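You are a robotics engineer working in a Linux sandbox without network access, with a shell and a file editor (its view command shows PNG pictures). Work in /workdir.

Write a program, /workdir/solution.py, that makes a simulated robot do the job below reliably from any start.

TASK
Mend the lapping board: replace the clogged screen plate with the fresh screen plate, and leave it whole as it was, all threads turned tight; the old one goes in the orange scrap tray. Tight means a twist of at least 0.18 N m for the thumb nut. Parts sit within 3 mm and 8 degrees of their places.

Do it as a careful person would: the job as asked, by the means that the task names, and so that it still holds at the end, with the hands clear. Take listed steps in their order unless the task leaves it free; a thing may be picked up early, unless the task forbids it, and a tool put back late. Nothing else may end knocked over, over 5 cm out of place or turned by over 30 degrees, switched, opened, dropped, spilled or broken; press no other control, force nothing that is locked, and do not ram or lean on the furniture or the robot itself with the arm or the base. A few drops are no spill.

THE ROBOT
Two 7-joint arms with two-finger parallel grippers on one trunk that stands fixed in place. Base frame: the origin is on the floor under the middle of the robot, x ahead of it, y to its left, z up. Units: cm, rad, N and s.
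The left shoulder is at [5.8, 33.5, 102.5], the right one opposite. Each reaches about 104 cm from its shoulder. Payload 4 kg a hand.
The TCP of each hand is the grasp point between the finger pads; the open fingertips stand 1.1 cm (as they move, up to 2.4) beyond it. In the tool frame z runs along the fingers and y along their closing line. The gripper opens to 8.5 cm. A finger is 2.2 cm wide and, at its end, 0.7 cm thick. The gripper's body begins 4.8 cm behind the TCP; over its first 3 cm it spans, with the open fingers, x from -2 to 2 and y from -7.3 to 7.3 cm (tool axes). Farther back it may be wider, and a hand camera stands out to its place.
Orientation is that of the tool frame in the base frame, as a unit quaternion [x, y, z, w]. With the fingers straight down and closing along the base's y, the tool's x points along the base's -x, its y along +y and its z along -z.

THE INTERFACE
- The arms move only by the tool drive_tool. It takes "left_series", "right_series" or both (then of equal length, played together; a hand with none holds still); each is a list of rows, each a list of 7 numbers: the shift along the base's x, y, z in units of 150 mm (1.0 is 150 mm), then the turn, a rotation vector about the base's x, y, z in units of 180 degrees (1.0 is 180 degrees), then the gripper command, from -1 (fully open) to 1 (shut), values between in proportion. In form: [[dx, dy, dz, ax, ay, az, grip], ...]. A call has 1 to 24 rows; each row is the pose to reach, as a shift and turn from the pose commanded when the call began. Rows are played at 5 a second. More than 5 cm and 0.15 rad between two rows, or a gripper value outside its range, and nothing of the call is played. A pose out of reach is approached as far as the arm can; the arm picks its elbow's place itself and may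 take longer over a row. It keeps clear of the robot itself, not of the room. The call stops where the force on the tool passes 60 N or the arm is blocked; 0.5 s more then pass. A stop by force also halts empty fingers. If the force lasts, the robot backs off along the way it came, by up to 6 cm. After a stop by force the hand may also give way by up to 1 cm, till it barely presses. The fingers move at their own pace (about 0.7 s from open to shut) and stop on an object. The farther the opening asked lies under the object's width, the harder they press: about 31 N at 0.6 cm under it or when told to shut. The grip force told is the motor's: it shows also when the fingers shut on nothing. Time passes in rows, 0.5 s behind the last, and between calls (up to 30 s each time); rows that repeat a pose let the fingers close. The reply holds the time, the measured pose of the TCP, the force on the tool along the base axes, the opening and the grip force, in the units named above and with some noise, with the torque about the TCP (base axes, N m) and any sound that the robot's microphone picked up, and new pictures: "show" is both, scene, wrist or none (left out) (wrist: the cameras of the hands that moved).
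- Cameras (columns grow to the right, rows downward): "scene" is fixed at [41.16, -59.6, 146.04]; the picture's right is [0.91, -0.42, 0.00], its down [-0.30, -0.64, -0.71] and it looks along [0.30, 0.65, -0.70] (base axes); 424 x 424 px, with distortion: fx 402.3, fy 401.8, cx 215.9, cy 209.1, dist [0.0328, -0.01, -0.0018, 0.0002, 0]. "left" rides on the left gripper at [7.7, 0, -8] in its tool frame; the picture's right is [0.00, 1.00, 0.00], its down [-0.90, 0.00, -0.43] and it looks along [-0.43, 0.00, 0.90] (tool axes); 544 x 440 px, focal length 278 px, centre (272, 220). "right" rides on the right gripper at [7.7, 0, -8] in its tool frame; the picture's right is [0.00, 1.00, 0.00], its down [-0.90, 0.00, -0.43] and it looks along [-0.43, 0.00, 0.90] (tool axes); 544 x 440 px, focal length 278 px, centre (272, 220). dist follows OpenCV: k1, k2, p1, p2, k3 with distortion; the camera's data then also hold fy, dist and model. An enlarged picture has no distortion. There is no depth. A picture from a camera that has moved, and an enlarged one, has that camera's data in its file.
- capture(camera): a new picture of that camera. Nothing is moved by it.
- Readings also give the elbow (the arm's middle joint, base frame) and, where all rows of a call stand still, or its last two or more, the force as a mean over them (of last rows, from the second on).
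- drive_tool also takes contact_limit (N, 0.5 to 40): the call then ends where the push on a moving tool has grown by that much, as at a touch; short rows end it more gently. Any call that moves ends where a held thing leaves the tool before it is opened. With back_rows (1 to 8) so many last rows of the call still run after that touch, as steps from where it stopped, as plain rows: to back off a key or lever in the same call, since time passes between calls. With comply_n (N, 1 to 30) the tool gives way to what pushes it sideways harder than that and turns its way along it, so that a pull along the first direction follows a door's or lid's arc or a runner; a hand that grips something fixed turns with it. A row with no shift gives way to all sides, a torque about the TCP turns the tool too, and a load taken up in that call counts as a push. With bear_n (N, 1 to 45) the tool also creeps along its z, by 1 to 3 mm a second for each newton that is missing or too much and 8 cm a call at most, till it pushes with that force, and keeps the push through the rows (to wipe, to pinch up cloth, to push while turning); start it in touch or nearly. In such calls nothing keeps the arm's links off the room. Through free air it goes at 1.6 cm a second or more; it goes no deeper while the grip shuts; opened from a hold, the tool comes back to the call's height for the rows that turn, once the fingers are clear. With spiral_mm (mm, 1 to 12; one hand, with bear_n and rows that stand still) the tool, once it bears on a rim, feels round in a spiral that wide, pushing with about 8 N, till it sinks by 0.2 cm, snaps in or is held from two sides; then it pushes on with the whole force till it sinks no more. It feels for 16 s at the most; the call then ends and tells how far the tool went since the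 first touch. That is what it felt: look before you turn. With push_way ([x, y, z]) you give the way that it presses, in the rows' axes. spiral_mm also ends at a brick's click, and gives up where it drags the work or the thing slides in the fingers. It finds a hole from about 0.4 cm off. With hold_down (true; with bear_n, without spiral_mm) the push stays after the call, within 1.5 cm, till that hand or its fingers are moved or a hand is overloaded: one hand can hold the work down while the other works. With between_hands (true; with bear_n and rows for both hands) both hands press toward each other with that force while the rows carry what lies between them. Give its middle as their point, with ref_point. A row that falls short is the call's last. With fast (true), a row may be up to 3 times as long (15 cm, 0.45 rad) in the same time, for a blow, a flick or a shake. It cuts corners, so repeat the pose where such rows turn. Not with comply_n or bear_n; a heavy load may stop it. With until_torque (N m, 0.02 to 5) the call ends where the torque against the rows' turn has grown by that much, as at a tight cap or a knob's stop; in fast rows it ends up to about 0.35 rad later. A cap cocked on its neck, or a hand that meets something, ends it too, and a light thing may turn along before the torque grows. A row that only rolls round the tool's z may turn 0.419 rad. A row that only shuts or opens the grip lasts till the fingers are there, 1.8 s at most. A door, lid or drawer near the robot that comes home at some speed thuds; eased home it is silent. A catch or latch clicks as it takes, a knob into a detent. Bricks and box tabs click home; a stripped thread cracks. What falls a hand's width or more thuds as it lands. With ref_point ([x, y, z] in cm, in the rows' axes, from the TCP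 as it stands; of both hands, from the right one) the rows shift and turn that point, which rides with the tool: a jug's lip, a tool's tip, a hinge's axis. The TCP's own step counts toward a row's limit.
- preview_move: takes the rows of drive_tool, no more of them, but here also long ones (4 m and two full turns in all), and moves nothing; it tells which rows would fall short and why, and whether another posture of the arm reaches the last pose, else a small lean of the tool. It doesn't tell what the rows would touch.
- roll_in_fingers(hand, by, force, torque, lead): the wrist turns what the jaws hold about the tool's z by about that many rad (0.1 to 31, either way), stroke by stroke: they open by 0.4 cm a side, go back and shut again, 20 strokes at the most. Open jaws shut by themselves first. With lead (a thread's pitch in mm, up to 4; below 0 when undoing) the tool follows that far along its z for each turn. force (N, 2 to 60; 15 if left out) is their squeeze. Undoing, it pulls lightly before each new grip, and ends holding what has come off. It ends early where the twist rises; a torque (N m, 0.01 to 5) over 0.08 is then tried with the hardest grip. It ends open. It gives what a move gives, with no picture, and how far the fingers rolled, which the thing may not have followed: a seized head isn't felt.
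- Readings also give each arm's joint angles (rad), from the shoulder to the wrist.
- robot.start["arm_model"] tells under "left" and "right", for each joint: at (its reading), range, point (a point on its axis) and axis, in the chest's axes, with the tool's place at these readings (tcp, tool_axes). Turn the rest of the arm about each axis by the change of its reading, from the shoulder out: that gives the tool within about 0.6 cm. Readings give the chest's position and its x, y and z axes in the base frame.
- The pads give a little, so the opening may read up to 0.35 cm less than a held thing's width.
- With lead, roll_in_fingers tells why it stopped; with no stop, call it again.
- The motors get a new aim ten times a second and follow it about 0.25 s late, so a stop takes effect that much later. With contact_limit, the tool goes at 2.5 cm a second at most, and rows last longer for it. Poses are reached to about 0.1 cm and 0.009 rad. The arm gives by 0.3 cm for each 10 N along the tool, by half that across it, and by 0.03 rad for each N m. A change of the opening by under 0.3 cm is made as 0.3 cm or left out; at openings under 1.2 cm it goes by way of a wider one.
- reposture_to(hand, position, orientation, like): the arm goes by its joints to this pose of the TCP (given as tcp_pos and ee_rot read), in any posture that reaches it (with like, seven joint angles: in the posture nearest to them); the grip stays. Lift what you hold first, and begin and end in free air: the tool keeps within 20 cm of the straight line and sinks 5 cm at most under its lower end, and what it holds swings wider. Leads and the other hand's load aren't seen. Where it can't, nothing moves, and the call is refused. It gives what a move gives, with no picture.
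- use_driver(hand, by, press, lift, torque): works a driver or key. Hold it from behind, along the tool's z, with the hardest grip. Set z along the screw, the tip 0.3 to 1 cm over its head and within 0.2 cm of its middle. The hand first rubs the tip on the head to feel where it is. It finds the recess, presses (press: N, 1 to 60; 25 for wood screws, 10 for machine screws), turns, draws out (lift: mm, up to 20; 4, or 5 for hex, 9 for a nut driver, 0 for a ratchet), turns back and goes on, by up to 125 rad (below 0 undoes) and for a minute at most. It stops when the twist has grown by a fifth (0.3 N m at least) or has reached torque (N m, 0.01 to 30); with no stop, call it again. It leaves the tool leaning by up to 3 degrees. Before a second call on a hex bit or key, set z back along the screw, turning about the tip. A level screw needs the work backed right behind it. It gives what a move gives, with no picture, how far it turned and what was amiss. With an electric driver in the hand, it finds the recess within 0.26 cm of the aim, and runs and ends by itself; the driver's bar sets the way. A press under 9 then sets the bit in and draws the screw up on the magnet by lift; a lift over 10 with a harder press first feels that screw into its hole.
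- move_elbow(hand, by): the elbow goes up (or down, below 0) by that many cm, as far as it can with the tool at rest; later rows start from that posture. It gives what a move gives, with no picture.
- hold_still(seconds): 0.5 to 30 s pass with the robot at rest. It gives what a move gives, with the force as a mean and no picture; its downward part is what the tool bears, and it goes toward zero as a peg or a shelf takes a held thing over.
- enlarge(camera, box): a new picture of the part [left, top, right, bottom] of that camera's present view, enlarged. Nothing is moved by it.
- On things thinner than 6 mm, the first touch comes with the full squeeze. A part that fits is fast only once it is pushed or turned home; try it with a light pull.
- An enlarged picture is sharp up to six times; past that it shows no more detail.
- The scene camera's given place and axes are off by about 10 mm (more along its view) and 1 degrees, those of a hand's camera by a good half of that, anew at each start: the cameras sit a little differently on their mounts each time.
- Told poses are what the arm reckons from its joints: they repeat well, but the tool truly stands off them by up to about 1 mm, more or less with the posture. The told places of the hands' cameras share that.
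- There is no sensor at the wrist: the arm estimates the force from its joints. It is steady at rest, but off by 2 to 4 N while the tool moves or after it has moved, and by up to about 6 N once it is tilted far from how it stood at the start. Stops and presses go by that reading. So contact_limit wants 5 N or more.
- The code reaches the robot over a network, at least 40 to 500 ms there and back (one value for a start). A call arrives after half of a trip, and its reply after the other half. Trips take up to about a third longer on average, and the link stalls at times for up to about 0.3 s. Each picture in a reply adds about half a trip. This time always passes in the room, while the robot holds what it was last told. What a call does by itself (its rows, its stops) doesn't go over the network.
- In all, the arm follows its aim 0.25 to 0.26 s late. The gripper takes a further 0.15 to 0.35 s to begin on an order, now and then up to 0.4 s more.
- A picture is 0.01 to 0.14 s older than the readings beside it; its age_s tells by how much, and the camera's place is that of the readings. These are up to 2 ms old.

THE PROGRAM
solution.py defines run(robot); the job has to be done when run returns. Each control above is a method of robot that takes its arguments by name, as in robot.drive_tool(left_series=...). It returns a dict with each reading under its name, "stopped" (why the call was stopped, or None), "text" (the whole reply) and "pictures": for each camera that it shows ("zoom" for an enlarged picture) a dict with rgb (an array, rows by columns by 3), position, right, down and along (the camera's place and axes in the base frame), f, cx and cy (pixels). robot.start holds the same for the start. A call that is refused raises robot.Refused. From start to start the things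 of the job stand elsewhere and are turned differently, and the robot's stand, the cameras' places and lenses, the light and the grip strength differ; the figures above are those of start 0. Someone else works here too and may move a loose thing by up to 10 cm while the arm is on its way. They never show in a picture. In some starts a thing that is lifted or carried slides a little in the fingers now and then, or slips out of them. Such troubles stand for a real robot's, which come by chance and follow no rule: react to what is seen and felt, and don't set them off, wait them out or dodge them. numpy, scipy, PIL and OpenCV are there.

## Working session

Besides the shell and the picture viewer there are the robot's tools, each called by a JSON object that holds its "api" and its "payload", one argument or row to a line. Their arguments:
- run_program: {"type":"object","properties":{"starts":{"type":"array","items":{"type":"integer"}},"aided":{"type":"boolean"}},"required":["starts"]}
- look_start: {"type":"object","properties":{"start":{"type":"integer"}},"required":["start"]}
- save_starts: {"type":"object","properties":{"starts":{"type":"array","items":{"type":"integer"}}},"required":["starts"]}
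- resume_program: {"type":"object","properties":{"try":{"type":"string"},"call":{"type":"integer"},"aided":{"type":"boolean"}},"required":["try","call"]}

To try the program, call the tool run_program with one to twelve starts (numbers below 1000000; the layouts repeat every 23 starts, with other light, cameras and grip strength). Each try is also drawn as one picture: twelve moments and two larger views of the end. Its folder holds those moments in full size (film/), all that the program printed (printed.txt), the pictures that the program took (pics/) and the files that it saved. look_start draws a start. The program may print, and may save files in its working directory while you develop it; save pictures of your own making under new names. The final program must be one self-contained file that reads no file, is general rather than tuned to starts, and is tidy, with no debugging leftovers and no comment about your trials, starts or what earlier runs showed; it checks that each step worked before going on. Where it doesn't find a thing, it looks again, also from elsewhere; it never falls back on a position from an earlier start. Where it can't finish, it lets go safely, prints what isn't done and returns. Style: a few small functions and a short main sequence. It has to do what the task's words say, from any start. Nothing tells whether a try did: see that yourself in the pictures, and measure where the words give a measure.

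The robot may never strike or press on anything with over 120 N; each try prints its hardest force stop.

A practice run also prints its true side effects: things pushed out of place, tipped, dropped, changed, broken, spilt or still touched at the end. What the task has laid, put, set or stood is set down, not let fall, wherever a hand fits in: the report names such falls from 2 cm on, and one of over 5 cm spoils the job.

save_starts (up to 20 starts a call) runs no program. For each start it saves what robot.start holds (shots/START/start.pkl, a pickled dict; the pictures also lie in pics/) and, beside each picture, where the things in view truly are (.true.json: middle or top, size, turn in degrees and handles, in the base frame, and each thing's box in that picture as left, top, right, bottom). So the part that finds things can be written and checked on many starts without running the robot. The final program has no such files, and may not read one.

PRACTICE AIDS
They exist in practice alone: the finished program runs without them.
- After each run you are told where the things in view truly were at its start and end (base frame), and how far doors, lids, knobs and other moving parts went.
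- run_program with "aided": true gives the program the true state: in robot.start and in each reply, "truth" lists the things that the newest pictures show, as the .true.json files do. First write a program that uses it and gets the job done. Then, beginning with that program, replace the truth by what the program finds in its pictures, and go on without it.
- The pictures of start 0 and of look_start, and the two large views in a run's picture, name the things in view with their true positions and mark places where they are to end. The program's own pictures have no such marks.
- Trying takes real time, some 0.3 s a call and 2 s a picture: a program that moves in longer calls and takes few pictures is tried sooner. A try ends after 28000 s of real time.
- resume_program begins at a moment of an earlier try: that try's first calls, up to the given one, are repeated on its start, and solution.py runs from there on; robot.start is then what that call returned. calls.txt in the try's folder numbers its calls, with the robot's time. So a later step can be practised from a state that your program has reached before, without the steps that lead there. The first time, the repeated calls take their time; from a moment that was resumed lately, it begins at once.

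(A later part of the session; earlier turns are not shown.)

```bash
cd /workdir && cat src/c_vision.py
```

```text
# ---------------------------------------------------------------- seeing

class View:
    """A picture with the pose of its camera. Whatever lies behind one of the boxes is left out of fits."""

    def __init__(self, picture, told, correction, boxes=()):
        self.told, self.camera = told, told @ correction
        self.focal, self.centre = picture["f"], np.array([picture["cx"], picture["cy"]]) - 0.5
        self.rgb = picture["rgb"]
        self.tone = cv2.GaussianBlur(np.log(self.rgb.astype(np.float32) + 16), (0, 0), 0.9)
        self.boxes = list(boxes)

    def project(self, points):
        p = (points - self.camera[:3, 3]) @ self.camera[:3, :3]
        return self.centre + self.focal * p[..., :2] / np.maximum(p[..., 2:], 0.1)

    def inside(self, pixels, margin=3):
        return np.all((pixels > margin) & (pixels < np.array(self.rgb.shape[1::-1]) - 1 - margin), axis=-1)

    def clear(self, points):
        """Which points are not behind a box; a box is a pose with its lowest and highest corner."""
        free = np.ones(points.shape[:-1], bool)
        for frame, low, high in self.boxes:
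            eye = apply(inv(frame), self.camera[:3, 3])
            ray = apply(inv(frame), points) - eye + 1e-9
            a, b = (low - eye) / ray, (high - eye) / ray
            free &= np.minimum(a, b).max(-1).clip(0) > np.maximum(a, b).min(-1).clip(max=0.995)
        return free

    def shown(self, edges, at):
        """The edge samples of a thing at this pose that face the camera and are not hidden."""
        points = apply(at, edges[:, :3])
        facing = np.sum(edges[:, 6:] @ at[:3, :3].T * (self.camera[:3, 3] - points), axis=1) >= 0
        return edges[facing & self.clear(points)]

    def trace(self, edges, at):
        """Pixels and unit normals of edge samples."""
        pixels = self.project(apply(at, edges[:, :3]))
        along = self.project(apply(at, edges[:, :3] + 0.01 * edges[:, 3:6])) - pixels
        along /= norm(along, axis=-1, keepdims=True) + 1e-12
        return pixels, along[..., ::-1] * [1, -1]

    def gap(self, edges, a, b):
        """How far apart two poses of a thing look, across the lines of sight."""
        edges = self.shown(edges, a)
        points = edges[self.inside(self.trace(edges, a)[0]), :3]
        p, q = (apply(inv(self.camera) @ at, points) for at in (a, b))
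        return np.median(norm(np.cross(p, q), axis=1) / norm(p, axis=1))


def sample(image, pixels, border=cv2.BORDER_REPLICATE):
    pixels = pixels.astype(np.float32)
    return cv2.remap(image, pixels[..., 0], pixels[..., 1], cv2.INTER_LINEAR, borderMode=border)


def edge_directions(tone, blur):
    """The doubled angle of the edges near each pixel, as a vector that is short where there is no clear edge."""
    gx, gy = (cv2.Sobel(tone, cv2.CV_32F, *d, scale=1 / 8) for d in ((1, 0), (0, 1)))
    xx, yy, xy = ((a * b).sum(-1) for a, b in ((gx, gx), (gy, gy), (gx, gy)))
    strength = xx + yy + 3 * np.median(xx + yy) + 1e-4
    return cv2.GaussianBlur(np.dstack([xx - yy, 2 * xy]) / strength[..., None], (0, 0), blur)


def pixel_motion(view, edges, at):
    """How far each edge sample moves across itself for a unit step along or about each axis of the thing."""
    pixels, normals = view.trace(edges, at)
    moved = view.project(apply(at @ twist(1e-3 * np.eye(6)), edges[:, :3]))
    return np.sum((moved - pixels) * normals, axis=-1).T / 1e-3


def rough_poses(views, outline, guess, span):
    """The best few of a grid of poses within the span, and the grid's step in pixels."""
    sights = [(view, view.shown(outline, guess)) for view in views]
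    reach = span * np.sqrt(np.mean(np.vstack([pixel_motion(*sight, guess) for sight in sights]) ** 2, axis=0))
    step = 2.0
    while np.prod(2 * np.round(reach / step) + 1) > 20000:
        step *= 1.15
    counts = np.round(reach / step).astype(int)
    grid = np.array(list(product(*(range(-n, n + 1) for n in counts))))
    poses, score, best = guess @ twist(grid * span / np.maximum(counts, 1)), 0, []
    for view, edges in sights:
        pixels, normals = view.trace(edges[::len(edges) // 130 + 1], poses)
        found = sample(edge_directions(view.tone, 0.7 * step), pixels, cv2.BORDER_CONSTANT)
        score += np.mean(found[..., 0] * (2 * normals[..., 0] ** 2 - 1) + found[..., 1] * 2 * normals.prod(-1), axis=1)
    for _ in range(min(3 * len(views), len(grid))):
        best.append(np.argmax(score))
        score[np.abs(grid - grid[best[-1]]).max(axis=1) <= 1] = -np.inf
    return poses[best], step


def edge_offsets(view, pixels, normals, width):
    """For each sample the way in pixels to the clearest edge nearby, and how clear that edge is (0 to 1)."""
    ways = np.arange(-np.ceil(width) - 2, np.ceil(width) + 2.5)
    line = pixels[:, None] + ways[:, None] * normals[:, None]
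    profile = np.mean([sample(view.tone, line + k * normals[:, None, ::-1] * [1, -1]) for k in (-2, -1, 0, 1, 2)], axis=0)
    slope = norm(profile[:, 2:] - profile[:, :-2], axis=-1)
    left, peak, right = slope[:, :-2], slope[:, 1:-1], slope[:, 2:]
    clarity = ((peak >= left) & (peak > right)) * peak ** 2 / (peak ** 2 + 0.05 ** 2)
    pick = np.arange(len(pixels)), np.argmax(np.sqrt(clarity * peak) * np.exp(-(ways[2:-2] / width) ** 2), axis=1)
    between = 0.5 * (right - left) / (2 * peak - left - right).clip(1e-6)
    return ways[2:-2][pick[1]] + between[pick].clip(-0.5, 0.5), clarity[pick] * view.inside(pixels)


def share_found(view, outline, at):
    """How much of the outline at this pose lies on edges of the picture (0 to 1)."""
    edges = view.shown(outline, at)
    if len(edges) < 12:
        return 0.0
    pixels, normals = view.trace(edges, at)
    offsets, clarity = edge_offsets(view, pixels, normals, 2.0)
    return np.sum(clarity * np.exp(-(offsets / 1.5) ** 2)) / max(view.inside(pixels).sum(), 0.4 * len(edges), 12)


def refine(views, outline, start, guess, span, step):
    """Pull the outline onto the edges of the pictures."""
    at, free, prior = start, span > 0, 1 / span[span > 0] ** 2
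    for width in np.geomspace(2 * step + 1, 2.0, 8):
        sights = [(view, view.shown(outline, at)) for view in views]
        if min(len(edges) for _, edges in sights) < 12:
            break
        offsets, clarity = np.hstack([edge_offsets(view, *view.trace(edges, at), width) for view, edges in sights])
        motion = np.vstack([pixel_motion(*sight, at) for sight in sights])[:, free]
        off = inv(guess) @ at
        off = np.r_[off[:3, 3], rotvec(off)][free]
        change = np.zeros(6)
        for _ in range(3):
            weight = clarity / (1 + ((offsets - motion @ change[free]) / (0.5 * width)) ** 2) ** 2 * 20 / len(offsets)
            change[free] = np.linalg.solve(motion.T * weight @ motion + np.diag(prior), motion.T @ (weight * offsets) - prior * off)
        at = at @ twist(change)
    return at


def fit(views, shape, guess, span):
    """The pose near the guess whose outline matches the pictures best, and how well it matches the worst of them.

    The span tells how far to search along and about the thing's own axes.
    """
    span = np.multiply(span, (1, 1, 1, 1, 1, shape.turns != ROUND), dtype=float)
    if any(len(view.shown(shape.edges, guess)) < 12 for view in views):
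        return guess, 0.0
    starts, step = rough_poses(views, shape.edges, guess, span)
    poses = [refine(views, shape.edges, start, guess, span, step) for start in starts]
    return max(((at, min(share_found(view, shape.edges, at) for view in views)) for at in poses), key=lambda result: result[1])


def fit_in_depth(views, shape, guess):
    """Like fit, for a part that may lie at any height, and aslant if that matches clearly better."""
    best, pitch = (guess, 0.0), 0.15 if shape.long else 0.45
    for roll, aslant in ((0, False), (0, True), (-0.3, True), (0.3, True)):
        at = guess @ pose(roll=roll)
        for span in ((1.2, 1.2, 1.8, 0.15, pitch, 0.08), (0.4, 0.4, 0.5, 0.15, pitch / 3, 0.02)):
            at, _ = fit(views, shape, at, np.multiply(span, (1, 1, 1, aslant, aslant, 1)))
        score = min(fit([view], shape, at, (0.1, 0.1, 0, 0, 0, 0.01))[1] for view in views)
        if score > best[1] + 0.05:
            best = at, score
    return best


# ---------------------------------------------------------------- searching

PLAN_CELL, WORKPLACE = 0.5, ((40, -56), (98, 68))


def floor_plan(z, cell, area=WORKPLACE):
    """Points on a level plane between two corners; rows run along y and columns along x."""
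    x, y = np.meshgrid(*(np.arange(low, high, cell) for low, high in zip(*area)))
    return np.dstack([x, y, np.full_like(x, z)])


def from_above(view, points):
    """Tone of the picture at the points, less that of the table, and which of the points it shows."""
    pixels = view.project(points)
    seen = view.inside(pixels) & view.clear(points)
    tone = sample(view.tone, pixels)
    bright = seen & (tone[..., 1] > np.percentile(tone[seen][:, 1], 85) - 0.5)
    return tone - np.median(tone[bright], axis=0), seen


def likeness(tone, colour):
    red, green, blue = np.moveaxis(tone, -1, 0)
    gap = (red - green - colour[0]) ** 2 + (blue - green - colour[1]) ** 2 + (0.25 * (green - colour[2])) ** 2
    return np.exp(-gap / colour[3] ** 2)


def bare_table(view):
    """Which cells of the floor plan the picture shows as bare table."""
    tone, seen = from_above(view, floor_plan(TABLE, PLAN_CELL))
    return seen & (likeness(tone, (0, 0, -0.1, 0.13)) > 0.4)


def stamp(points, cell, weights=1.0):
    """A pattern of points as a small picture around their origin."""
    cells = np.round(points[:, :2] / cell).astype(int)
    half = np.abs(cells).max()
    picture = np.zeros((2 * half + 1, 2 * half + 1), np.float32)
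    np.add.at(picture, (cells[:, 1] + half, cells[:, 0] + half), weights / len(cells))
    return picture


def search(view, shape, z, area=WORKPLACE):
    """The best few matches in outline and colour of a level thing at this height, each with its score."""
    cell = max(0.12, shape.size[0] / 80)
    points = floor_plan(z, cell, area)
    tone, seen = from_above(view, points)
    edges = shape.edges[shape.edges[:, 2] == 0]
    directions = edge_directions(tone, 1.0) * seen[..., None]
    colours = [likeness(tone, colour) * seen for colour, _ in shape.tints]
    best, yaws = np.zeros(seen.shape), np.zeros(seen.shape)
    for yaw in np.arange(0, 2 * PI / shape.turns, 3.5 * cell / shape.size[0]):
        def mean_under(layer, local, weights=1.0):
            return cv2.filter2D(layer, -1, stamp(apply(pose(yaw=yaw), local), cell, weights), borderType=cv2.BORDER_CONSTANT)

        angle = 2 * (np.arctan2(edges[:, 4], edges[:, 3]) + yaw)
        score = -(mean_under(directions[..., 0], edges[:, :3], np.cos(angle))
                  + mean_under(directions[..., 1], edges[:, :3], np.sin(angle)))
        for colour, (_, local) in zip(colours, shape.tints):
            score *= np.sqrt(mean_under(colour, local).clip(0))
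        best, yaws = np.maximum(best, score), np.where(score > best, yaw, yaws)
    matches = []
    for _ in range(5):
        peak = np.unravel_index(best.argmax(), best.shape)
        matches.append((best[peak], pose(points[peak], yaws[peak])))
        best[norm(points - points[peak], axis=-1) < shape.size[1]] = 0
    return [match for match in matches if match[0] > (0.12 if shape.tints else 0.45)]


def ranked(matches):
    return [at for _, at in sorted(matches, key=lambda match: -match[0])]
```

```bash
cd /workdir && cat src/d_hand.py
```

```text
# ---------------------------------------------------------------- moving

FLIP = np.diag([-1.0, 1.0, -1.0])
CAMERA = np.array([[0, 0.9027, 0.4302, -7.7], [1, 0, 0, 0], [0, 0.4302, -0.9027, 8], [0, 0, 0, 1]])
WRIST, REACH, YAW_RANGE = 30.95, 72.5, 2.5
CLEAR = STUD_TIP + 1.3
WIDE_OPEN, FINGER_ROOM = 8.5, 1.4
USUAL_POSTURE = [-0.5, 0.5, -1.0, 1.5, 0.4, 1.4, 2.5]


def finger_length(width):
    """How far the fingertips stand beyond the TCP at this opening."""
    return 2.38 - 0.023 * (width - 1.2) ** 2


class Hand:
    """An arm with its gripper and camera. In the hand's frame z points to the wrist and the camera lies toward -x."""

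    def __init__(self, robot, side, sign):
        self.robot, self.side = robot, side
        self.shoulder = np.add(robot.start["chest position"], [5.8, 33.5 * sign, 0])
        self.rest, self.middle_yaw = (40, 42 * sign, 100), 2.8 * sign
        self.correction, self.calibrated = np.eye(4), False
        self.opening, self.load, self.hold, self.bias = WIDE_OPEN, None, None, None
        self.last_view = None
        self.read(robot.start)

    def order(self, control, **arguments):
        try:
            return getattr(self.robot, control)(**arguments)
        except self.robot.Refused as refusal:
            raise Mishap(f"{control} was refused ({refusal})") from refusal

    def read(self, reply):
        self.at = pose(reply[self.side + "_tcp_pos"])
        self.at[:3, :3] = Rotation.from_quat(reply[self.side + "_ee_rot"]).as_matrix() @ FLIP
        self.width, self.joints = reply[self.side + "_gripper_width"], reply[self.side + "_joint angles"]
        wound = self.middle_yaw - np.sign(self.middle_yaw) * self.joints[6]
        self.yaw = wound + wrap(yaw_of(self.at) - wound)
        if self.load:
            self.load.at = self.at @ self.hold
            if self.width < self.load.shape.grip.width - 0.6:
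                thing, self.load = self.load, None
                thing.lost = True
                raise Mishap(f"the {thing.name} has left the fingers")
        return reply

    def coordinates(self, at):
        """Place, yaw, pitch and roll, with the yaw counted so that the wrist can turn there."""
        yaw, pitch, roll = Rotation.from_matrix(at[:3, :3]).as_euler("ZYX")
        near = self.yaw if abs(wrap(yaw - self.yaw)) < 0.2 else self.middle_yaw
        return np.r_[at[:3, 3], near + wrap(yaw - near), pitch, roll]

    def stretch(self, at):
        return norm(at[:3, 3] + WRIST * at[:3, 2] - self.shoulder)

    def strain(self, at):
        """How awkward a pose is for the arm; over 100 where it can't be taken."""
        stretch, turn = self.stretch(at), abs(wrap(yaw_of(at) - self.middle_yaw))
        return 100 * (stretch > REACH or turn > YAW_RANGE) + 0.3 * max(stretch - REACH + 3, 0) + 0.3 * turn

    def effort(self, at):
        return self.strain(at) + 0.2 * abs(self.coordinates(at)[3] - self.yaw)

    def pose_for(self, goal):
        """The easiest pose of the hand that brings its load to the goal."""
        options = [alike @ inv(self.hold) for alike in self.load.shape.alike(goal)]
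        return min(options, key=lambda at: self.effort(self.raised(at)))

    def within_reach(self, at, reach=REACH):
        arm = at[:3, 3] + WRIST * at[:3, 2] - self.shoulder
        share = np.sqrt(reach ** 2 - arm[2] ** 2) / norm(arm[:2])
        return shifted(at, min(share - 1, 0) * arm * [1, 1, 0])

    def outward(self, at):
        """The yaw at which the camera stands on the side away from the shoulder."""
        way = self.shoulder - at[:3, 3]
        return np.arctan2(way[1], way[0])

    def raised(self, at, floor=CLEAR):
        """The pose, lifted till fingers and load pass over everything."""
        points = [apply(at, [(-1.1, 0, -2.4), (1.1, 0, -2.4)])]
        if self.load:
            points.append(apply(at @ self.hold, self.load.shape.corners))
        return shifted(at, max(floor - np.vstack(points)[:, 2].min(), 0) * UP)

    def drive(self, steps, **limits):
        """Play shifts and turns that count from the present pose; gives why that was stopped, if it was."""
        rows = [[*map(float, np.divide(step, [15, 15, 15, PI, PI, PI])), 1 - 2 * self.opening / WIDE_OPEN] for step in steps]
        return self.read(self.order("drive_tool", **{self.side + "_series": rows}, **limits))["stopped"]

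    def path_to(self, target):
        """Poses on the way there, all within reach and near enough to each other to be played as rows."""
        start = self.coordinates(self.at)
        change = self.coordinates(target) - start
        count = int(max(norm(change[:3]) / 4, norm(change[3:]) / 0.12))
        while True:
            count += 1
            way = start + np.outer(np.arange(1, count + 1) / count, change)
            path = [self.within_reach(pose(c[:3], *c[3:]), REACH + 0.8) for c in way]
            if norm(np.diff([at[:3, 3] for at in (self.at, *path)], axis=0), axis=1).max() < 4.5:
                return path

    def go(self, target):
        for _ in range(6):
            path = self.path_to(target)
            steps = [np.r_[(at - self.at)[:3, 3], rotvec(at @ inv(self.at))] for at in path[:22]]
            if self.drive(steps + 2 * steps[-1:]):
                raise Mishap(f"the {self.side} arm was stopped on its way")
            if len(path) <= 22 and norm((target - self.at)[:3, 3]) < 1 and angle_between(target, self.at) < 0.3:
                return
        raise Mishap(f"the {self.side} arm falls short")

    def unfold(self):
        """With its shoulder turned over, the arm can't reach across; bring it into the usual posture."""
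        if self.joints[1] < 0:
            place = [*map(float, self.at[:2, 3]), 108.0]
            self.read(self.order("reposture_to", hand=self.side, position=place, orientation=[0, 1, 0, 0], like=USUAL_POSTURE))

    def align(self, target):
        for _ in range(3):
            if apart(self.at, target) > 0.035 or angle_between(target, self.at) > 0.005:
                self.go(target)

    def travel(self, target):
        if self.raised(self.at)[2, 3] > self.at[2, 3] + 0.3:
            self.go(self.raised(self.at))
        self.go(self.raised(target))

    def push(self, by, force):
        """A slow straight move that ends at a touch; gives whether it went all the way."""
        count = min(int(norm(by) / 0.4) + 1, 24)
        return not self.drive([np.r_[by, 0, 0, 0] * (k + 1) / count for k in range(count)], contact_limit=force)

    def feel_to(self, z, force, beyond=0.0):
        """Go up or down to this height, trying on after a touch while that gains way; gives how far above it ends."""
        for _ in range(4):
            before = self.at[2, 3]
            arrived = self.push((z - beyond - before) * UP, force)
            if arrived or abs(self.at[2, 3] - before) < 0.3 or abs(self.at[2, 3] - z) < 0.2:
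                break
        return self.at[2, 3] - z

    def lower(self, target, slack, feelers):
        """Lower the load till it stands at its goal; where it catches on the way, feel around for a way on."""
        hover, tries, caught = self.raised(target)[2, 3] - target[2, 3], list(feelers), 0.0
        while tries:
            aside = tries.pop(0)
            above = shifted(target, aside + hover * UP)
            self.go(above)
            self.align(above)
            gap = self.feel_to(target[2, 3], 5, beyond=0.9)
            if gap < -0.6:
                raise Mishap(f"the {self.load.name} found nothing to stand on")
            if gap < slack:
                return
            if gap < caught - 0.8:
                tries = list(aside + 0.7 * feelers[1:7])
            hover, caught = gap + 0.3, gap
        raise Mishap(f"the {self.load.name} stopped short of its place")

    def set_fingers(self, opening):
        self.opening = opening
        self.drive([np.zeros(6)])

    def stroke(self, angle, rise, opening, **limits):
        """Set the fingers, then roll the wrist."""
        self.opening, count = opening, int(abs(angle) / 0.4) + 1
        return self.drive([np.array([0, 0, rise, 0, 0, angle]) * k / count for k in range(count + 1)], **limits)

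    def screw(self, angle, twist):
        """Turn what lies between the fingers down its thread; gives whether the twist (N m) was reached."""
        reply = self.order("roll_in_fingers", hand=self.side, by=angle, force=30, torque=twist, lead=10 * THREAD_PITCH)
        self.read(reply)
        self.opening = self.width
        return "torque" in (reply["stopped"] or "")

    def straddle(self, target, thing):
        """Bring the open fingers down around the thing."""
        self.travel(target)
        self.align(self.raised(target))
        if self.feel_to(target[2, 3], 7) > 0.25:
            raise Mishap(f"the fingers met something above the {thing.name}")

    def check_width(self, thing):
        if abs(self.width - thing.shape.grip.width) > 0.4:
            raise Mishap(f"the fingers have not got the {thing.name}")

    def take(self, thing, hold):
        """Note the thing as held, and how it looks while its place is still known; gives whether it looks right."""
        self.check_width(thing)
        self.load, self.hold, thing.at, thing.seated = thing, hold, self.at @ hold, False
        seen = self.sight(thing, (0.8, 0.1, 0.5, 0, 0.1, 0.02))
        right = seen is not None and self.last_view.gap(thing.shape.edges, thing.at, seen) < 0.45
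        self.bias = inv(seen) @ thing.at if right else np.eye(4)
        return right

    def let_go(self):
        self.load = None
        self.set_fingers(min(self.width + FINGER_ROOM, WIDE_OPEN))

    def retire(self):
        if norm(self.at[:3, 3] - self.rest) > 3:
            self.travel(shifted(self.at, max(90 - self.at[2, 3], 0) * UP - 0.15 * (self.at[:3, 3] - self.shoulder) * [1, 1, 0]))
            self.go(pose(self.rest, self.middle_yaw))

    def boxes(self, thing):
        """What of the hand and its load may hide that thing from the camera."""
        half, tip = self.width / 2, -finger_length(self.width)
        own = [((-2, -7.3, 4.8), (2, 7.3, 15)), ((-1.2, half, tip), (1.2, half + 1.3, 2)), ((-1.2, -half - 1.3, tip), (1.2, -half, 2)),
               ((-1.8, half, 1), (1.8, 7.5, 9)), ((-1.8, -7.5, 1), (1.8, -half, 9))]
        boxes = [(self.at, np.array(low), np.array(high)) for low, high in own]
        if self.load and self.load is not thing:
            boxes.append((self.load.at, self.load.shape.low - 0.3, self.load.shape.high + 0.3))
        return boxes

    def view(self, thing=None, margin=0.0):
        """A new picture: the whole view, or the part around a thing."""
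        if thing is None:
            picture = self.order("capture", camera=self.side)["pictures"][self.side]
        else:
            local = np.vstack([thing.shape.edges[:, :3] + margin * np.array([x, y, 0]) for x in (-1, 1) for y in (-1, 1)])
            points = apply(inv(self.at @ CAMERA @ self.correction) @ thing.at, local)
            pixels = (272, 220) + 278 * points[:, :2] / points[:, 2:].clip(1)
            low, high = pixels.min(0).clip(0, (544, 440)), pixels.max(0).clip(0, (544, 440))
            size = np.clip(np.max((high - low) / (544, 440)), 1 / 6, 1) * np.array([544, 440])
            corner = ((low + high - size) / 2).clip(0, (544, 440) - size)
            box = [float(v) for v in np.floor(np.r_[corner, corner + size])]
            picture = self.order("enlarge", camera=self.side, box=box)["pictures"]["zoom"]
        self.last_view = View(picture, self.at @ CAMERA, self.correction, self.boxes(thing))
        return self.last_view

    def sight(self, thing, span, least=0.45):
        """The thing's pose from a new picture, if it is seen near where it should be."""
        at, score = fit([self.view(thing, span[0] + 0.4)], thing.shape, thing.at, span)
        return at if score >= least else None

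    def misses(self, thing):
        """Whether the place of the thing is in view and the thing is not there."""
        seen, edges = self.sight(thing, (0.4, 0.4, 0, 0, 0, 0.03)), thing.shape.edges
        return seen is None and len(self.last_view.shown(edges, thing.at)) > len(edges) / 4

    def study_load(self):
        """See whether the load has slid in the fingers."""
        thing = self.load
        for span in ((0.8, 0.1, 0.5, 0, 0.15, 0.02), (2.0, 0.1, 1.2, 0, 0.5, 0.02)):
            seen = self.sight(thing, span)
            if seen is not None:
                if self.last_view.gap(thing.shape.edges, thing.at, seen @ self.bias) > 0.1:
                    thing.at = seen @ self.bias
                    self.hold = inv(self.at) @ thing.at
                return
```

```bash
cd /workdir && cat src/e_job.py
```

```text
# ---------------------------------------------------------------- the workplace

LEANS = (0, 0.2, 0.35, 0.5, 0.6, -0.2, -0.35)
STROKE, TWISTS = 5.4, (0.3, 0.25, 0.21)
FEELERS = np.array([(0, 0, 0)] + [(radius * np.cos(k * PI / 6), radius * np.sin(k * PI / 6), 0) for radius, turns in
                                  ((0.16, (0, 6, 2, 8, 4, 10)), (0.3, (1, 7, 3, 9, 5, 11, 0, 6, 2, 8, 4, 10))) for k in turns])
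FENCE_TIPS = pose((0, 1.6, -1.9), roll=0.245) @ pose((0, -1.6, 1.9))       # off its studs, it tips onto its pads
ATTEMPTS = 8


def seat(z, x=0.0, yaw=0.0):
    return pose((x, 0, z - BASE_TOP), yaw)


def upright(thing):
    """The thing's pose as it will be once the fingers have shut on it: they right the tipped fence."""
    if thing.shape is not FENCE:
        return thing.at
    y = FENCE.grip.y
    return pose(apply(thing.at, (0, y, 0)), yaw_of(thing.at), -np.arcsin(thing.at[2, 0])) @ pose((0, -y, 0))


def grasp_on(thing, yaw=0.0, lean=0.0, shift=0.0):
    """The pose of the hand in the frame of the thing."""
    grip, corner = thing.shape.grip, 1.1 * abs(np.sin(lean))
    depth = min(grip.depth, min(grip.deepest, apply(thing.at, (0, grip.y, 0))[2] - TABLE - 0.12) - corner)
    return pose((0, grip.y, 0), yaw) @ pose((shift - grip.shift, 0, -depth), pitch=lean) @ pose(finger_length(grip.width) * UP)


def finger_points(grip):
    """Points on the outside of the opened fingers and their knuckles, in the hand's frame."""
    inner, tip = (grip.width + FINGER_ROOM) / 2, -finger_length(grip.width)
    spots = [(inner, tip), (inner + 0.8, tip), (inner + 1.4, tip + 1.5), (inner + 2.2, 2), (7.3, 4.6)]
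    return np.array([(x, side * y, z) for x in (-1.1, 0, 1.1) for side in (-1, 1) for y, z in spots])


class Bench:
    """Where the things are, and the ways to find and to move them."""

    def __init__(self, robot):
        self.hands = [Hand(robot, "left", 1), Hand(robot, "right", -1)]
        self.hand = self.hands[0]
        self.board, self.tray = Thing("lapping board", BOARD), Thing("scrap tray", TRAY)
        self.fresh = Thing("fresh screen plate", FRESH_PLATE, seat(77.0))
        self.old = Thing("clogged screen plate", OLD_PLATE, seat(77.0), True)
        self.fence = Thing("guide fence", FENCE, seat(79.0), True)
        self.studs, self.clamps, self.collars, self.nuts = (
            [Thing(name, shape, seat(z, x, PI / 2), True) for x in (-STUD_X, STUD_X)]
            for name, shape, z in (("stud", STUD, STUD_TIP), ("screen clamp", CLAMP, 78.2),
                                   ("nylon collar", COLLAR, 79.8), ("thumb nut", NUT, 81.3)))
        self.stack = [self.fresh, *self.clamps, self.fence, self.collars[0], self.nuts[0], self.collars[1], self.nuts[1]]
        self.things = [self.board, self.tray, self.old, *self.studs, *self.stack]
        self.table, self.reserved, self.blocked, self.retries = None, [], [], 0

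    def persist(self, failure, step, *arguments):
        """Do a step; after a mishap, find again what has got lost and try anew."""
        for self.retries in range(ATTEMPTS):
            try:
                if self.hand.opening == 0 and not self.hand.load:
                    self.hand.let_go()
                for thing in self.things:
                    if thing.lost:
                        self.look_for(thing)
                return step(*arguments)
            except Mishap as mishap:
                print(f"Trying again: {mishap}.")
        raise Trouble(failure)

    def hand_for(self, at):
        """The hand that is at work with a load, or else the nearer one."""
        return min(self.hands, key=lambda hand: (not hand.load, not hand.calibrated, hand.stretch(at)))

    def use(self, hand):
        for other in self.hands:
            if other is not hand:
                other.retire()
        self.hand = hand
        return hand

    def follow_board(self):
        for thing in self.things:
            if thing.seated:
                thing.at = self.board.at @ thing.seat

    # ------------------------------------------------------------ finding

    def survey(self):
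        """Find board, tray and fresh plate; gives the pictures with the hands that took them."""
        left, right = self.hands
        heights, shots = {self.board: BASE_TOP, self.tray: TRAY_RIM, self.fresh: REST_TOP + 0.8}, []
        for places in ([(right, 63, -22), (left, 63, 34), (right, 55, -14), (left, 55, 16)],
                       [(left, 68, 20), (right, 68, -30), (left, 60, 50), (right, 66, -6)]):
            for hand, x, y in places:
                hand.travel(hand.within_reach(pose((x, y, 106), PI, 0.2)))
                shots.append((hand, hand.view()))
            for thing, z in heights.items():
                matches = ranked(match for _, view in shots for match in search(view, thing.shape, z))
                thing.at = matches[0] if matches else None
            unseen = [thing.name for thing in heights if thing.at is None]
            if not unseen:
                self.follow_board()
                return shots
        raise Trouble(f"the {unseen[0]} was not found")

    def prepare(self):
        """Survey the table, set the hand cameras right on a nut and map where the table is bare."""
        for hand in self.hands:
            with suppress(Mishap):
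                hand.unfold()
        shots = self.persist("the table could not be looked over", self.survey)
        for hand in reversed(self.hands):
            nut = min(self.nuts, key=lambda nut: hand.stretch(nut.at))
            if hand.stretch(nut.at) < REACH + 7:
                self.persist(f"the {hand.side} camera could not be set right", self.calibrate, hand, nut)
        for hand, view in shots:
            view.camera = view.told @ hand.correction
        self.table = np.any([bare_table(view) for _, view in shots], axis=0)

    def calibrate(self, hand, nut):
        """Look at the nut from several sides, and find the camera mount that makes all sights agree."""
        def misfit(x):
            gaps = [apply(inv(told @ twist(x[:6])), (*x[6:], height)) for told, _ in sights]
            gaps = [np.r_[(p[:2] - q[:2] * p[2] / q[2]) / 0.02, (p[2] - q[2]) / 0.2] for p, (_, q) in zip(gaps, sights)]
            return np.r_[np.ravel(gaps), x[:3] / 0.6, x[3:6] / 0.012]

        self.use(hand)
        self.follow_board()
        sights, height, expected = [], nut.at[2, 3], nut.at
        for turn, offset in ((0, (7.7, 0, 9)), (0, (8, 3, 13)), (-1.4, (2, 0, 5)), (0, (2, 0, 4.5)), (1.4, (2, 0, 4.5))):
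            hand.travel(hand.within_reach(pose(nut.at[:3, 3], hand.outward(nut.at) + turn) @ pose(offset)))
            view = hand.view(nut, 2.4)
            at, score = fit([view], NUT, nut.at, (2.2, 2.2, 1.2, 0, 0, 0))
            if score > 0.4:
                sights.append((view.told, apply(inv(view.camera), at[:3, 3])))
                solved = least_squares(misfit, np.r_[np.zeros(6), at[:2, 3]])
                hand.correction, nut.at = twist(solved.x[:6]), pose((*solved.x[6:], height))
        hand.calibrated = len(sights) == 5 and np.std(solved.fun[:-6]) < 1.5
        if not hand.calibrated:
            hand.correction, self.board.lost = np.eye(4), True
            raise Mishap("the sights of the nut do not agree")
        self.board.at = shifted(self.board.at, nut.at[:3, 3] - expected[:3, 3])
        self.follow_board()

    def approach(self, hand, thing, like=None, aside=0.0):
        """Bring the camera over the thing, with the hand turned like the given pose.

        Over the board and the tray the hand stands crosswise, so that a long load hides little of them.
        """
        offset = pose((1, aside, 13) if thing.shape.long else (7, aside, 6.5))
        if thing.shape in (BOARD, TRAY):
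            offset, lean = pose((5, aside, 15)), hand.coordinates(hand.at)[4]
            likes = [pose(thing.at[:3, 3], yaw_of(thing.at) + turn, lean) for turn in (-PI / 2, PI / 2)]
            like = min(likes, key=lambda like: hand.effort(like @ offset))
        elif like is None:
            like = pose(yaw=hand.outward(thing.at), pitch=np.clip((hand.stretch(thing.at) - REACH) / 25, 0, 0.6))
        hand.travel(hand.within_reach(shifted(like, (thing.at - like)[:3, 3]) @ offset))

    def find(self, hand, thing, like=None):
        """Measure the thing from close by; each new attempt looks from another place."""
        self.approach(hand, thing, like, (0, 2, -2)[self.retries % 3])
        if thing.seated:
            self.see(hand, self.board)
        self.see(hand, thing)

    def see(self, hand, thing):
        shape = thing.shape
        span = (0.6 if thing.seated else 1.2,) * 2 + (0.7 * (shape is NUT and thing.seated), 0, 0)
        at = hand.sight(thing, span + (0.08 if shape.long else 0.25,))
        if at is None:
            (self.board if shape is STUD else thing).lost = True
            raise Mishap(f"the {thing.name} was not where it was expected")
        thing.at = at
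        if thing is self.board:
            self.follow_board()

    def rivals(self, thing):
        """The other loose parts whose places are known."""
        return [other for other in (self.old, *self.stack) if thing.shape.grip and other is not thing and not other.lost]

    def guesses(self, view, thing, middle, radius):
        """Poses around that point at which the picture may show the thing, rather than another part."""
        shape = thing.shape
        heights = [TABLE + shape.size[2] + 0.5, BASE_TOP + thing.seat[2, 3]] if shape.grip else [thing.at[2, 3]]
        known = [mark for other in self.rivals(thing) if not (other.seated and thing.covers(other)) for mark in other.marks()]
        reach = radius + shape.size[0] / 2 + 0.5
        area = middle[:2, 3] - reach, middle[:2, 3] + reach
        for at in ranked(match for z in heights for match in search(view, shape, z, area)):
            if apart(at, middle) < radius and all(norm(view.project(mark) - view.project(at[:3, 3])) > 12 for mark in known):
                known.append(at[:3, 3])
                yield at

    def confirm(self, hand, thing, guess):
        """The thing's pose near the guess, if close looks from two places agree on it and it is no other part."""
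        shape, loose = thing.shape, bool(thing.shape.grip)
        sighting = Thing(thing.name, shape, at=guess)
        self.approach(hand, sighting)
        sighting.at = hand.sight(sighting, (1.6, 1.6, 2.2 * loose, 0, 0, 0.2), least=0.3)
        if sighting.at is None:
            return None
        views = [hand.last_view]
        self.approach(hand, sighting, aside=5)
        views.append(hand.view(sighting, 1.0))
        at, score = fit_in_depth(views, shape, sighting.at) if loose else fit(views[1:], shape, sighting.at, (0.4, 0.4, 0, 0, 0, 0.03))
        taken = any(norm(mark - at[:3, 3]) < 0.6 for other in self.rivals(thing) for mark in other.marks())
        mesh = not shape.long and np.mean([share_found(view, ring(0.72, 0), at) for view in views]) > 0.36
        return at if score > 0.5 and not taken and not mesh else None

    def look_around(self, thing, middle, radius):
        """The thing's pose, if it is found from above that point."""
        hand = self.use(self.hand_for(middle))
        hand.travel(hand.within_reach(pose((middle[0, 3] - 4, middle[1, 3], 104 if thing.shape.long else 95), PI, 0.2)))
        finds = (self.confirm(hand, thing, guess) for guess in self.guesses(hand.view(), thing, middle, radius))
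        return next((at for at in finds if at is not None), None)

    def look_for(self, thing):
        """Search where the thing was, and then farther and farther around."""
        places = (0, 0), (-8, 3), (8, -3), (0, -18), (0, 18), (-14, -18), (-14, 18), (14, -18), (14, 18)
        finds = (self.look_around(thing, shifted(thing.at, (x, y, 0)), 18) for x, y in places)
        at, thing.lost = next((at for at in finds if at is not None), None), False
        if at is None:
            raise Trouble(f"the {thing.name} is nowhere to be seen")
        thing.at = at
        if thing.shape.grip:
            x, y, z = (at - self.board.at @ thing.seat)[:3, 3]
            thing.seated = np.hypot(x, y) < 0.7 and -0.5 < z < 0.35 + THREAD_LENGTH * (thing.shape is NUT)
        self.follow_board()

    def stray_part(self):
        """A part that should lie hidden under the nuts but is found on the table, if there is one."""
        for part in (self.clamps[0], self.collars[0], self.clamps[1], self.collars[1]):
            at = self.look_around(part, part.at, 11.5)
            if at is not None and at[2, 3] < TABLE + part.shape.size[2] + 0.5:
                part.at, part.seated = at, False
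                return part
        return None

    # ------------------------------------------------------------ planning

    def crowding(self, thing, at):
        """How many points of a hand at this pose would lie in other things."""
        points, count = apply(at, finger_points(thing.shape.grip)), 0
        for other in self.things:
            if other is not thing:
                local = apply(inv(other.at), points)
                count += np.sum(np.all(np.abs(local[:, :2]) < other.shape.high[:2] + 0.2, axis=1) & (local[:, 2] < 0))
        return count

    def plan(self, thing, goal=None):
        """The hand and the grasp that suit both the thing as it lies and its goal."""
        def hover(at):
            return shifted(at, max(CLEAR + 2.7 - at[2, 3], 0) * UP)

        options, ends = [], 24 if thing.shape.turns == ROUND else 2
        goals = [] if goal is None else thing.shape.alike(goal)
        for hand, k, lean, shift in product([hand for hand in self.hands if hand.calibrated], range(ends), LEANS, (0, 0.5, -0.5)):
            grasp = grasp_on(thing, 2 * PI * k / ends, lean, shift)
            at = upright(thing) @ grasp
            slant = 3 * np.arccos(min(at[2, 2], 1)) + 8 * abs(at[2, 1])
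            cost = hand.strain(hover(at)) + slant + (lean < 0) + 2 * abs(shift) + 0.5 * (hand is not self.hand)
            options.append((cost, hand, grasp, at))
        best = 100, None
        for cost, hand, grasp, at in sorted(options, key=lambda option: option[0]):
            if cost < best[0]:
                cost += min((hand.strain(hover(alike @ grasp)) for alike in goals), default=0) + 2 * self.crowding(thing, at)
                cost += sum(3 * np.exp(-4 * angle_between(at, other) ** 2) for other in thing.balked if apart(at, other) < 3)
                best = min(best, (cost, (hand, grasp)), key=lambda option: option[0])
        if best[1] is None:
            raise Trouble(f"the {thing.name} is out of reach")
        return best[1]

    def free_spot(self, hand, thing, hold):
        """A pose on the bare table, near the thing and with room for the fingers."""
        points = floor_plan(TABLE + thing.shape.size[2], PLAN_CELL)
        free = self.table.astype(np.uint8)
        taken = [other for other in self.things if other is not thing] + [spot for spot in self.reserved if spot.name != thing.name]
        for other in taken:
            corners = (apply(other.at, other.shape.corners)[:, :2] - points[0, 0, :2]) / PLAN_CELL
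            cv2.fillConvexPoly(free, cv2.convexHull(np.round(corners).astype(np.int32)), 0)
        room = cv2.distanceTransform(free, cv2.DIST_L2, 5) * PLAN_CELL
        fingers = apply(inv(hold), finger_points(thing.shape.grip))
        low, high = thing.shape.low, thing.shape.high
        needed = np.vstack([patch(low[0], high[0], low[1], high[1]), fingers[fingers[:, 2] < 1.5]])
        blocked = sum(40 * (norm(points - spot[:3, 3], axis=-1) < 6) for spot in self.blocked)
        best = None, np.inf
        for turn in (pose(yaw=yaw) for yaw in np.arange(0, 2 * PI, PI / 24)):
            at = turn @ inv(hold)
            twisted = abs(wrap(yaw_of(at) - hand.middle_yaw))
            stretch = norm(points + apply(at, WRIST * UP) + (CLEAR - TABLE) * UP - hand.shoulder, axis=-1)
            spare = cv2.erode(room, stamp(apply(turn, needed), PLAN_CELL).astype(bool).astype(np.uint8))
            cost = (norm(points - thing.at[:3, 3], axis=-1) + 8 * (3 - spare).clip(0) + 3 * twisted
                    + 2 * (stretch - REACH + 6).clip(0) + blocked)
            cost[(spare < 0.9) | (stretch > REACH - 0.7) | (twisted > YAW_RANGE - 0.2)] = np.inf
            if cost.min() < best[1]:
                best = shifted(turn, points[np.unravel_index(cost.argmin(), cost.shape)]), cost.min()
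        if best[0] is None:
            raise Trouble(f"there is no room on the table for the {thing.name}")
        return best[0]

    def keep_room_for(self, thing):
        hand, grasp = self.plan(thing)
        self.reserved.append(Thing(thing.name, thing.shape, at=self.free_spot(hand, thing, inv(grasp))))

    # ------------------------------------------------------------ carrying

    def grasp(self, thing, goal):
        hand, grasp = self.plan(thing, goal)
        self.use(hand).opening = thing.shape.grip.width + FINGER_ROOM
        thing.balked += (upright(thing) @ grasp,)
        self.find(hand, thing, upright(thing) @ grasp)
        target = upright(thing) @ grasp
        hand.straddle(target, thing)
        hand.set_fingers(0)
        if not hand.take(thing, shifted(inv(grasp), (inv(hand.at) @ target)[:3, 3] * (1, 0, 1))):
            hand.let_go()
            raise Mishap(f"the {thing.name} lies amiss in the fingers")

    def fetch(self, thing, goal=None):
        """Have the thing in a hand, lifted clear."""
        if thing.shape is NUT and thing.seated:
            self.unscrew(thing)
        elif self.hand.load is not thing:
            self.grasp(thing, goal)
        hand, start = self.hand, self.hand.at[2, 3]
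        if hand.feel_to(hand.raised(hand.at)[2, 3], 10) < -0.3:
            hand.feel_to(start, 5, beyond=0.3)
            hand.let_go()
            raise Mishap(f"the {thing.name} would not come up")
        thing.balked = ()
        return hand

    def set_down(self, hand, goal, slack, feelers=FEELERS[:1], nudge=None):
        """Lower the load to its goal and let go once it stands there."""
        thing = hand.load
        hand.travel(hand.pose_for(goal))
        hand.study_load()
        hand.lower(hand.pose_for(goal), slack, feelers @ goal[:3, :3].T)
        if nudge is not None:
            hand.push(nudge, 5)
        hand.let_go()
        thing.at = pose((*thing.at[:2, 3], goal[2, 3]), yaw_of(thing.at))

    def park(self, thing):
        """Lay the thing on the table."""
        hand = self.fetch(thing)
        spot = self.free_spot(hand, thing, hand.hold)
        self.blocked.append(spot)
        self.set_down(hand, spot, 1.1 if thing.shape.long else 0.5)     # a long part sags, so one end touches early
        self.blocked.pop()
        if thing.shape is FENCE:
            thing.at = thing.at @ FENCE_TIPS
        self.find(hand, thing, hand.at)

    def in_tray(self, plate):
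        local = apply(inv(self.tray.at) @ plate.at, plate.shape.corners)
        return np.all(np.abs(local[:, :2]) < TRAY.high[:2]) and np.all(local[:, 2] < -0.5)

    def scrap(self, plate):
        """Lay the plate in the tray if it is not there yet, and see that it is."""
        def floor():
            return self.tray.at @ pose((TRAY_FLOOR + plate.shape.size[2] - TRAY_RIM) * UP)

        if self.hand.load or not self.in_tray(plate):
            hand = self.fetch(plate, floor())
            self.find(hand, self.tray)
            self.set_down(hand, floor(), 0.9)
        hand = self.use(self.hand_for(plate.at))
        self.find(hand, self.tray)
        self.see(hand, plate)
        if not self.in_tray(plate):
            raise Mishap(f"the {plate.name} is not in the tray")

    def bed_is_ready(self, hand, part):
        """See that the parts on which this one comes to lie are still in their places."""
        below = [other for other in self.stack if part.covers(other)]
        for other in below:
            if not other.doubted and not any(upper.covers(other) for upper in below) and hand.misses(other):
                self.park(part)
                other.lost, other.doubted, other.seated = True, True, False
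                return False
        return True

    def mount(self, part):
        """Put the part over its stud or studs; a nut is set on the tip."""
        if self.hand.load and self.retries % 3 == 2:
            self.park(part)
        hand = self.fetch(part, self.board.at @ part.seat)
        if part.shape.long:
            self.find(hand, self.board)
        else:
            stud = self.studs[int(part.seat[0, 3] > 0)]
            self.find(hand, stud, hand.pose_for(self.board.at @ part.seat))
            self.board.at = shifted(self.board.at, (stud.at - self.board.at @ stud.seat)[:3, 3])
        if not self.bed_is_ready(hand, part):
            return
        above, slack = (THREAD_LENGTH, 0.3) if part.shape is NUT else (0.0, 0.6)
        # The rail of the fence just fits between the clamps, so they are set as far apart as their holes allow.
        outward = 0.2 * np.sign(part.seat[0, 3]) * self.board.at[:3, 0] if part.shape is CLAMP else None
        self.set_down(hand, shifted(self.board.at @ part.seat, above * UP), slack, FEELERS, outward)
        part.seated = True
        self.find(hand, part, hand.at)
        goal = self.board.at @ part.seat
        turned = part.shape.turns != ROUND and abs(wrap(yaw_of(part.at) - yaw_of(goal), PI)) > 0.04
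        if apart(part.at, goal) > 0.6 or turned:
            raise Mishap(f"the {part.name} does not sit true")

    # ------------------------------------------------------------ the nuts

    def draw_near(self):
        """Draw the board a little toward the robot, by a nut, if an upright hand can't work on that nut."""
        def excess(nut):
            return self.hand_for(nut.at).stretch(shifted(self.board.at @ nut.seat, 4 * UP)) - REACH + 0.4

        for _ in range(5):
            nut = max((nut for nut in self.nuts if nut.seated), key=excess)
            if excess(nut) < 0:
                return
            hand = self.use(self.hand_for(nut.at))
            toward = -self.board.at[:3, 1] * np.sign(self.board.at[0, 1])
            like = pose(yaw=np.arctan2(toward[1], toward[0]), pitch=0.2)
            hand.opening = NUT.grip.width + FINGER_ROOM
            self.find(hand, nut, like)
            hand.straddle(pose(nut.at[:3, 3]) @ like @ pose((finger_length(NUT.grip.width) - 1.1) * UP), nut)
            hand.set_fingers(0)
            hand.push(toward * np.clip(1.2 * excess(nut) + 0.8, 0.8, 4.5), 35)
            hand.let_go()
            self.look_for(self.board)
        raise Trouble("the board can't be brought within reach")

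    def wind_up(self, nut, sense):
        """Set the open fingers around the nut, with the wrist wound back for a stroke in that sense."""
        hand = self.use(self.hand_for(nut.at))
        hand.opening = NUT.grip.width + FINGER_ROOM
        self.find(hand, nut)
        hand.straddle(pose(nut.at[:3, 3], hand.middle_yaw - sense * STROKE / 2) @ grasp_on(nut), nut)
        return hand, nut.at[2, 3] - (self.board.at @ nut.seat)[2, 3]

    def unscrew(self, nut):
        """Undo the nut stroke by stroke, till a light pull takes it off."""
        self.draw_near()
        hand, undone = self.wind_up(nut, 1)
        seated_z, rise = hand.at[2, 3] - undone, THREAD_PITCH * STROKE / (2 * PI)
        for _ in range(12):
            hand.stroke(STROKE, rise, 0)
            hand.check_width(nut)
            undone = min(undone + rise, THREAD_LENGTH)
            if undone > THREAD_LENGTH - 0.02 and hand.push(UP, 6):
                hand.take(nut, inv(grasp_on(nut)))
                return
            hand.stroke(-STROKE, seated_z + undone - hand.at[2, 3], NUT.grip.width + FINGER_ROOM)
        raise Mishap("the thumb nut has not come off")

    def tighten(self, nut):
        """Run the nut down in long strokes, then turn it on till the twist is reached."""
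        if not nut.seated:
            return
        hand, undone = self.wind_up(nut, -1)
        rise = THREAD_PITCH * STROKE / (2 * PI)
        for _ in range(min(int(undone / rise), 6)):
            if hand.stroke(-STROKE, -rise, 0, until_torque=0.5):
                break
            hand.check_width(nut)
            hand.stroke(STROKE, 0, NUT.grip.width + FINGER_ROOM)
        hand.screw(18, TWISTS[0])
        reached = any(hand.screw(3, twist) for twist in TWISTS)
        self.find(hand, nut)
        if nut.at[2, 3] - (self.board.at @ nut.seat)[2, 3] > 0.15 or not reached:
            raise Mishap("the thumb nut is not tight on its collar")

    def finish(self):
        """Put down what is still held and take the hands away."""
        if self.hand.load:
            with suppress(Trouble):
                self.persist("", self.park, self.hand.load)
        for hand in (self.hand, *self.hands):
            with suppress(Mishap):
                if hand.load:
                    hand.feel_to(TABLE, 5)
                if hand.opening == 0:
                    hand.let_go()
                hand.retire()


# ---------------------------------------------------------------- the job

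def uncover(bench, part):
    """Take off whatever lies over the place of this part, and lay it on the table."""
    for other in reversed(bench.stack):
        if other.seated and other.covers(part):
            uncover(bench, other)
            bench.persist(f"a {other.name} could not be taken off", bench.park, other)


def put_on(bench, part):
    uncover(bench, part)
    bench.persist(f"a {part.name} is not on the board", bench.mount, part)
    if part.shape is NUT:
        bench.persist("a thumb nut is not tight", bench.tighten, part)


def build_up(bench):
    """Put on the lowest part that is missing, till none is."""
    for _ in range(3 * len(bench.stack)):
        missing = [part for part in bench.stack if not part.seated]
        part = missing[0] if missing else bench.persist("the work could not be looked over", bench.stray_part)
        if part is None:
            return
        put_on(bench, part)
    raise Trouble("the parts do not stay on the board")


def mend(bench):
    bench.prepare()
    bench.persist("the board is out of reach", bench.draw_near)
    bench.keep_room_for(bench.fence)
    uncover(bench, bench.old)
    bench.persist("the clogged plate is not in the tray", bench.scrap, bench.old)
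    build_up(bench)
    bench.persist("the clogged plate has not stayed in the tray", bench.scrap, bench.old)


def run(robot):
    bench = Bench(robot)
    try:
        mend(bench)
        print("The board is mended.")
    except Trouble as trouble:
        print(f"Not finished: {trouble}.")
    bench.finish()
```

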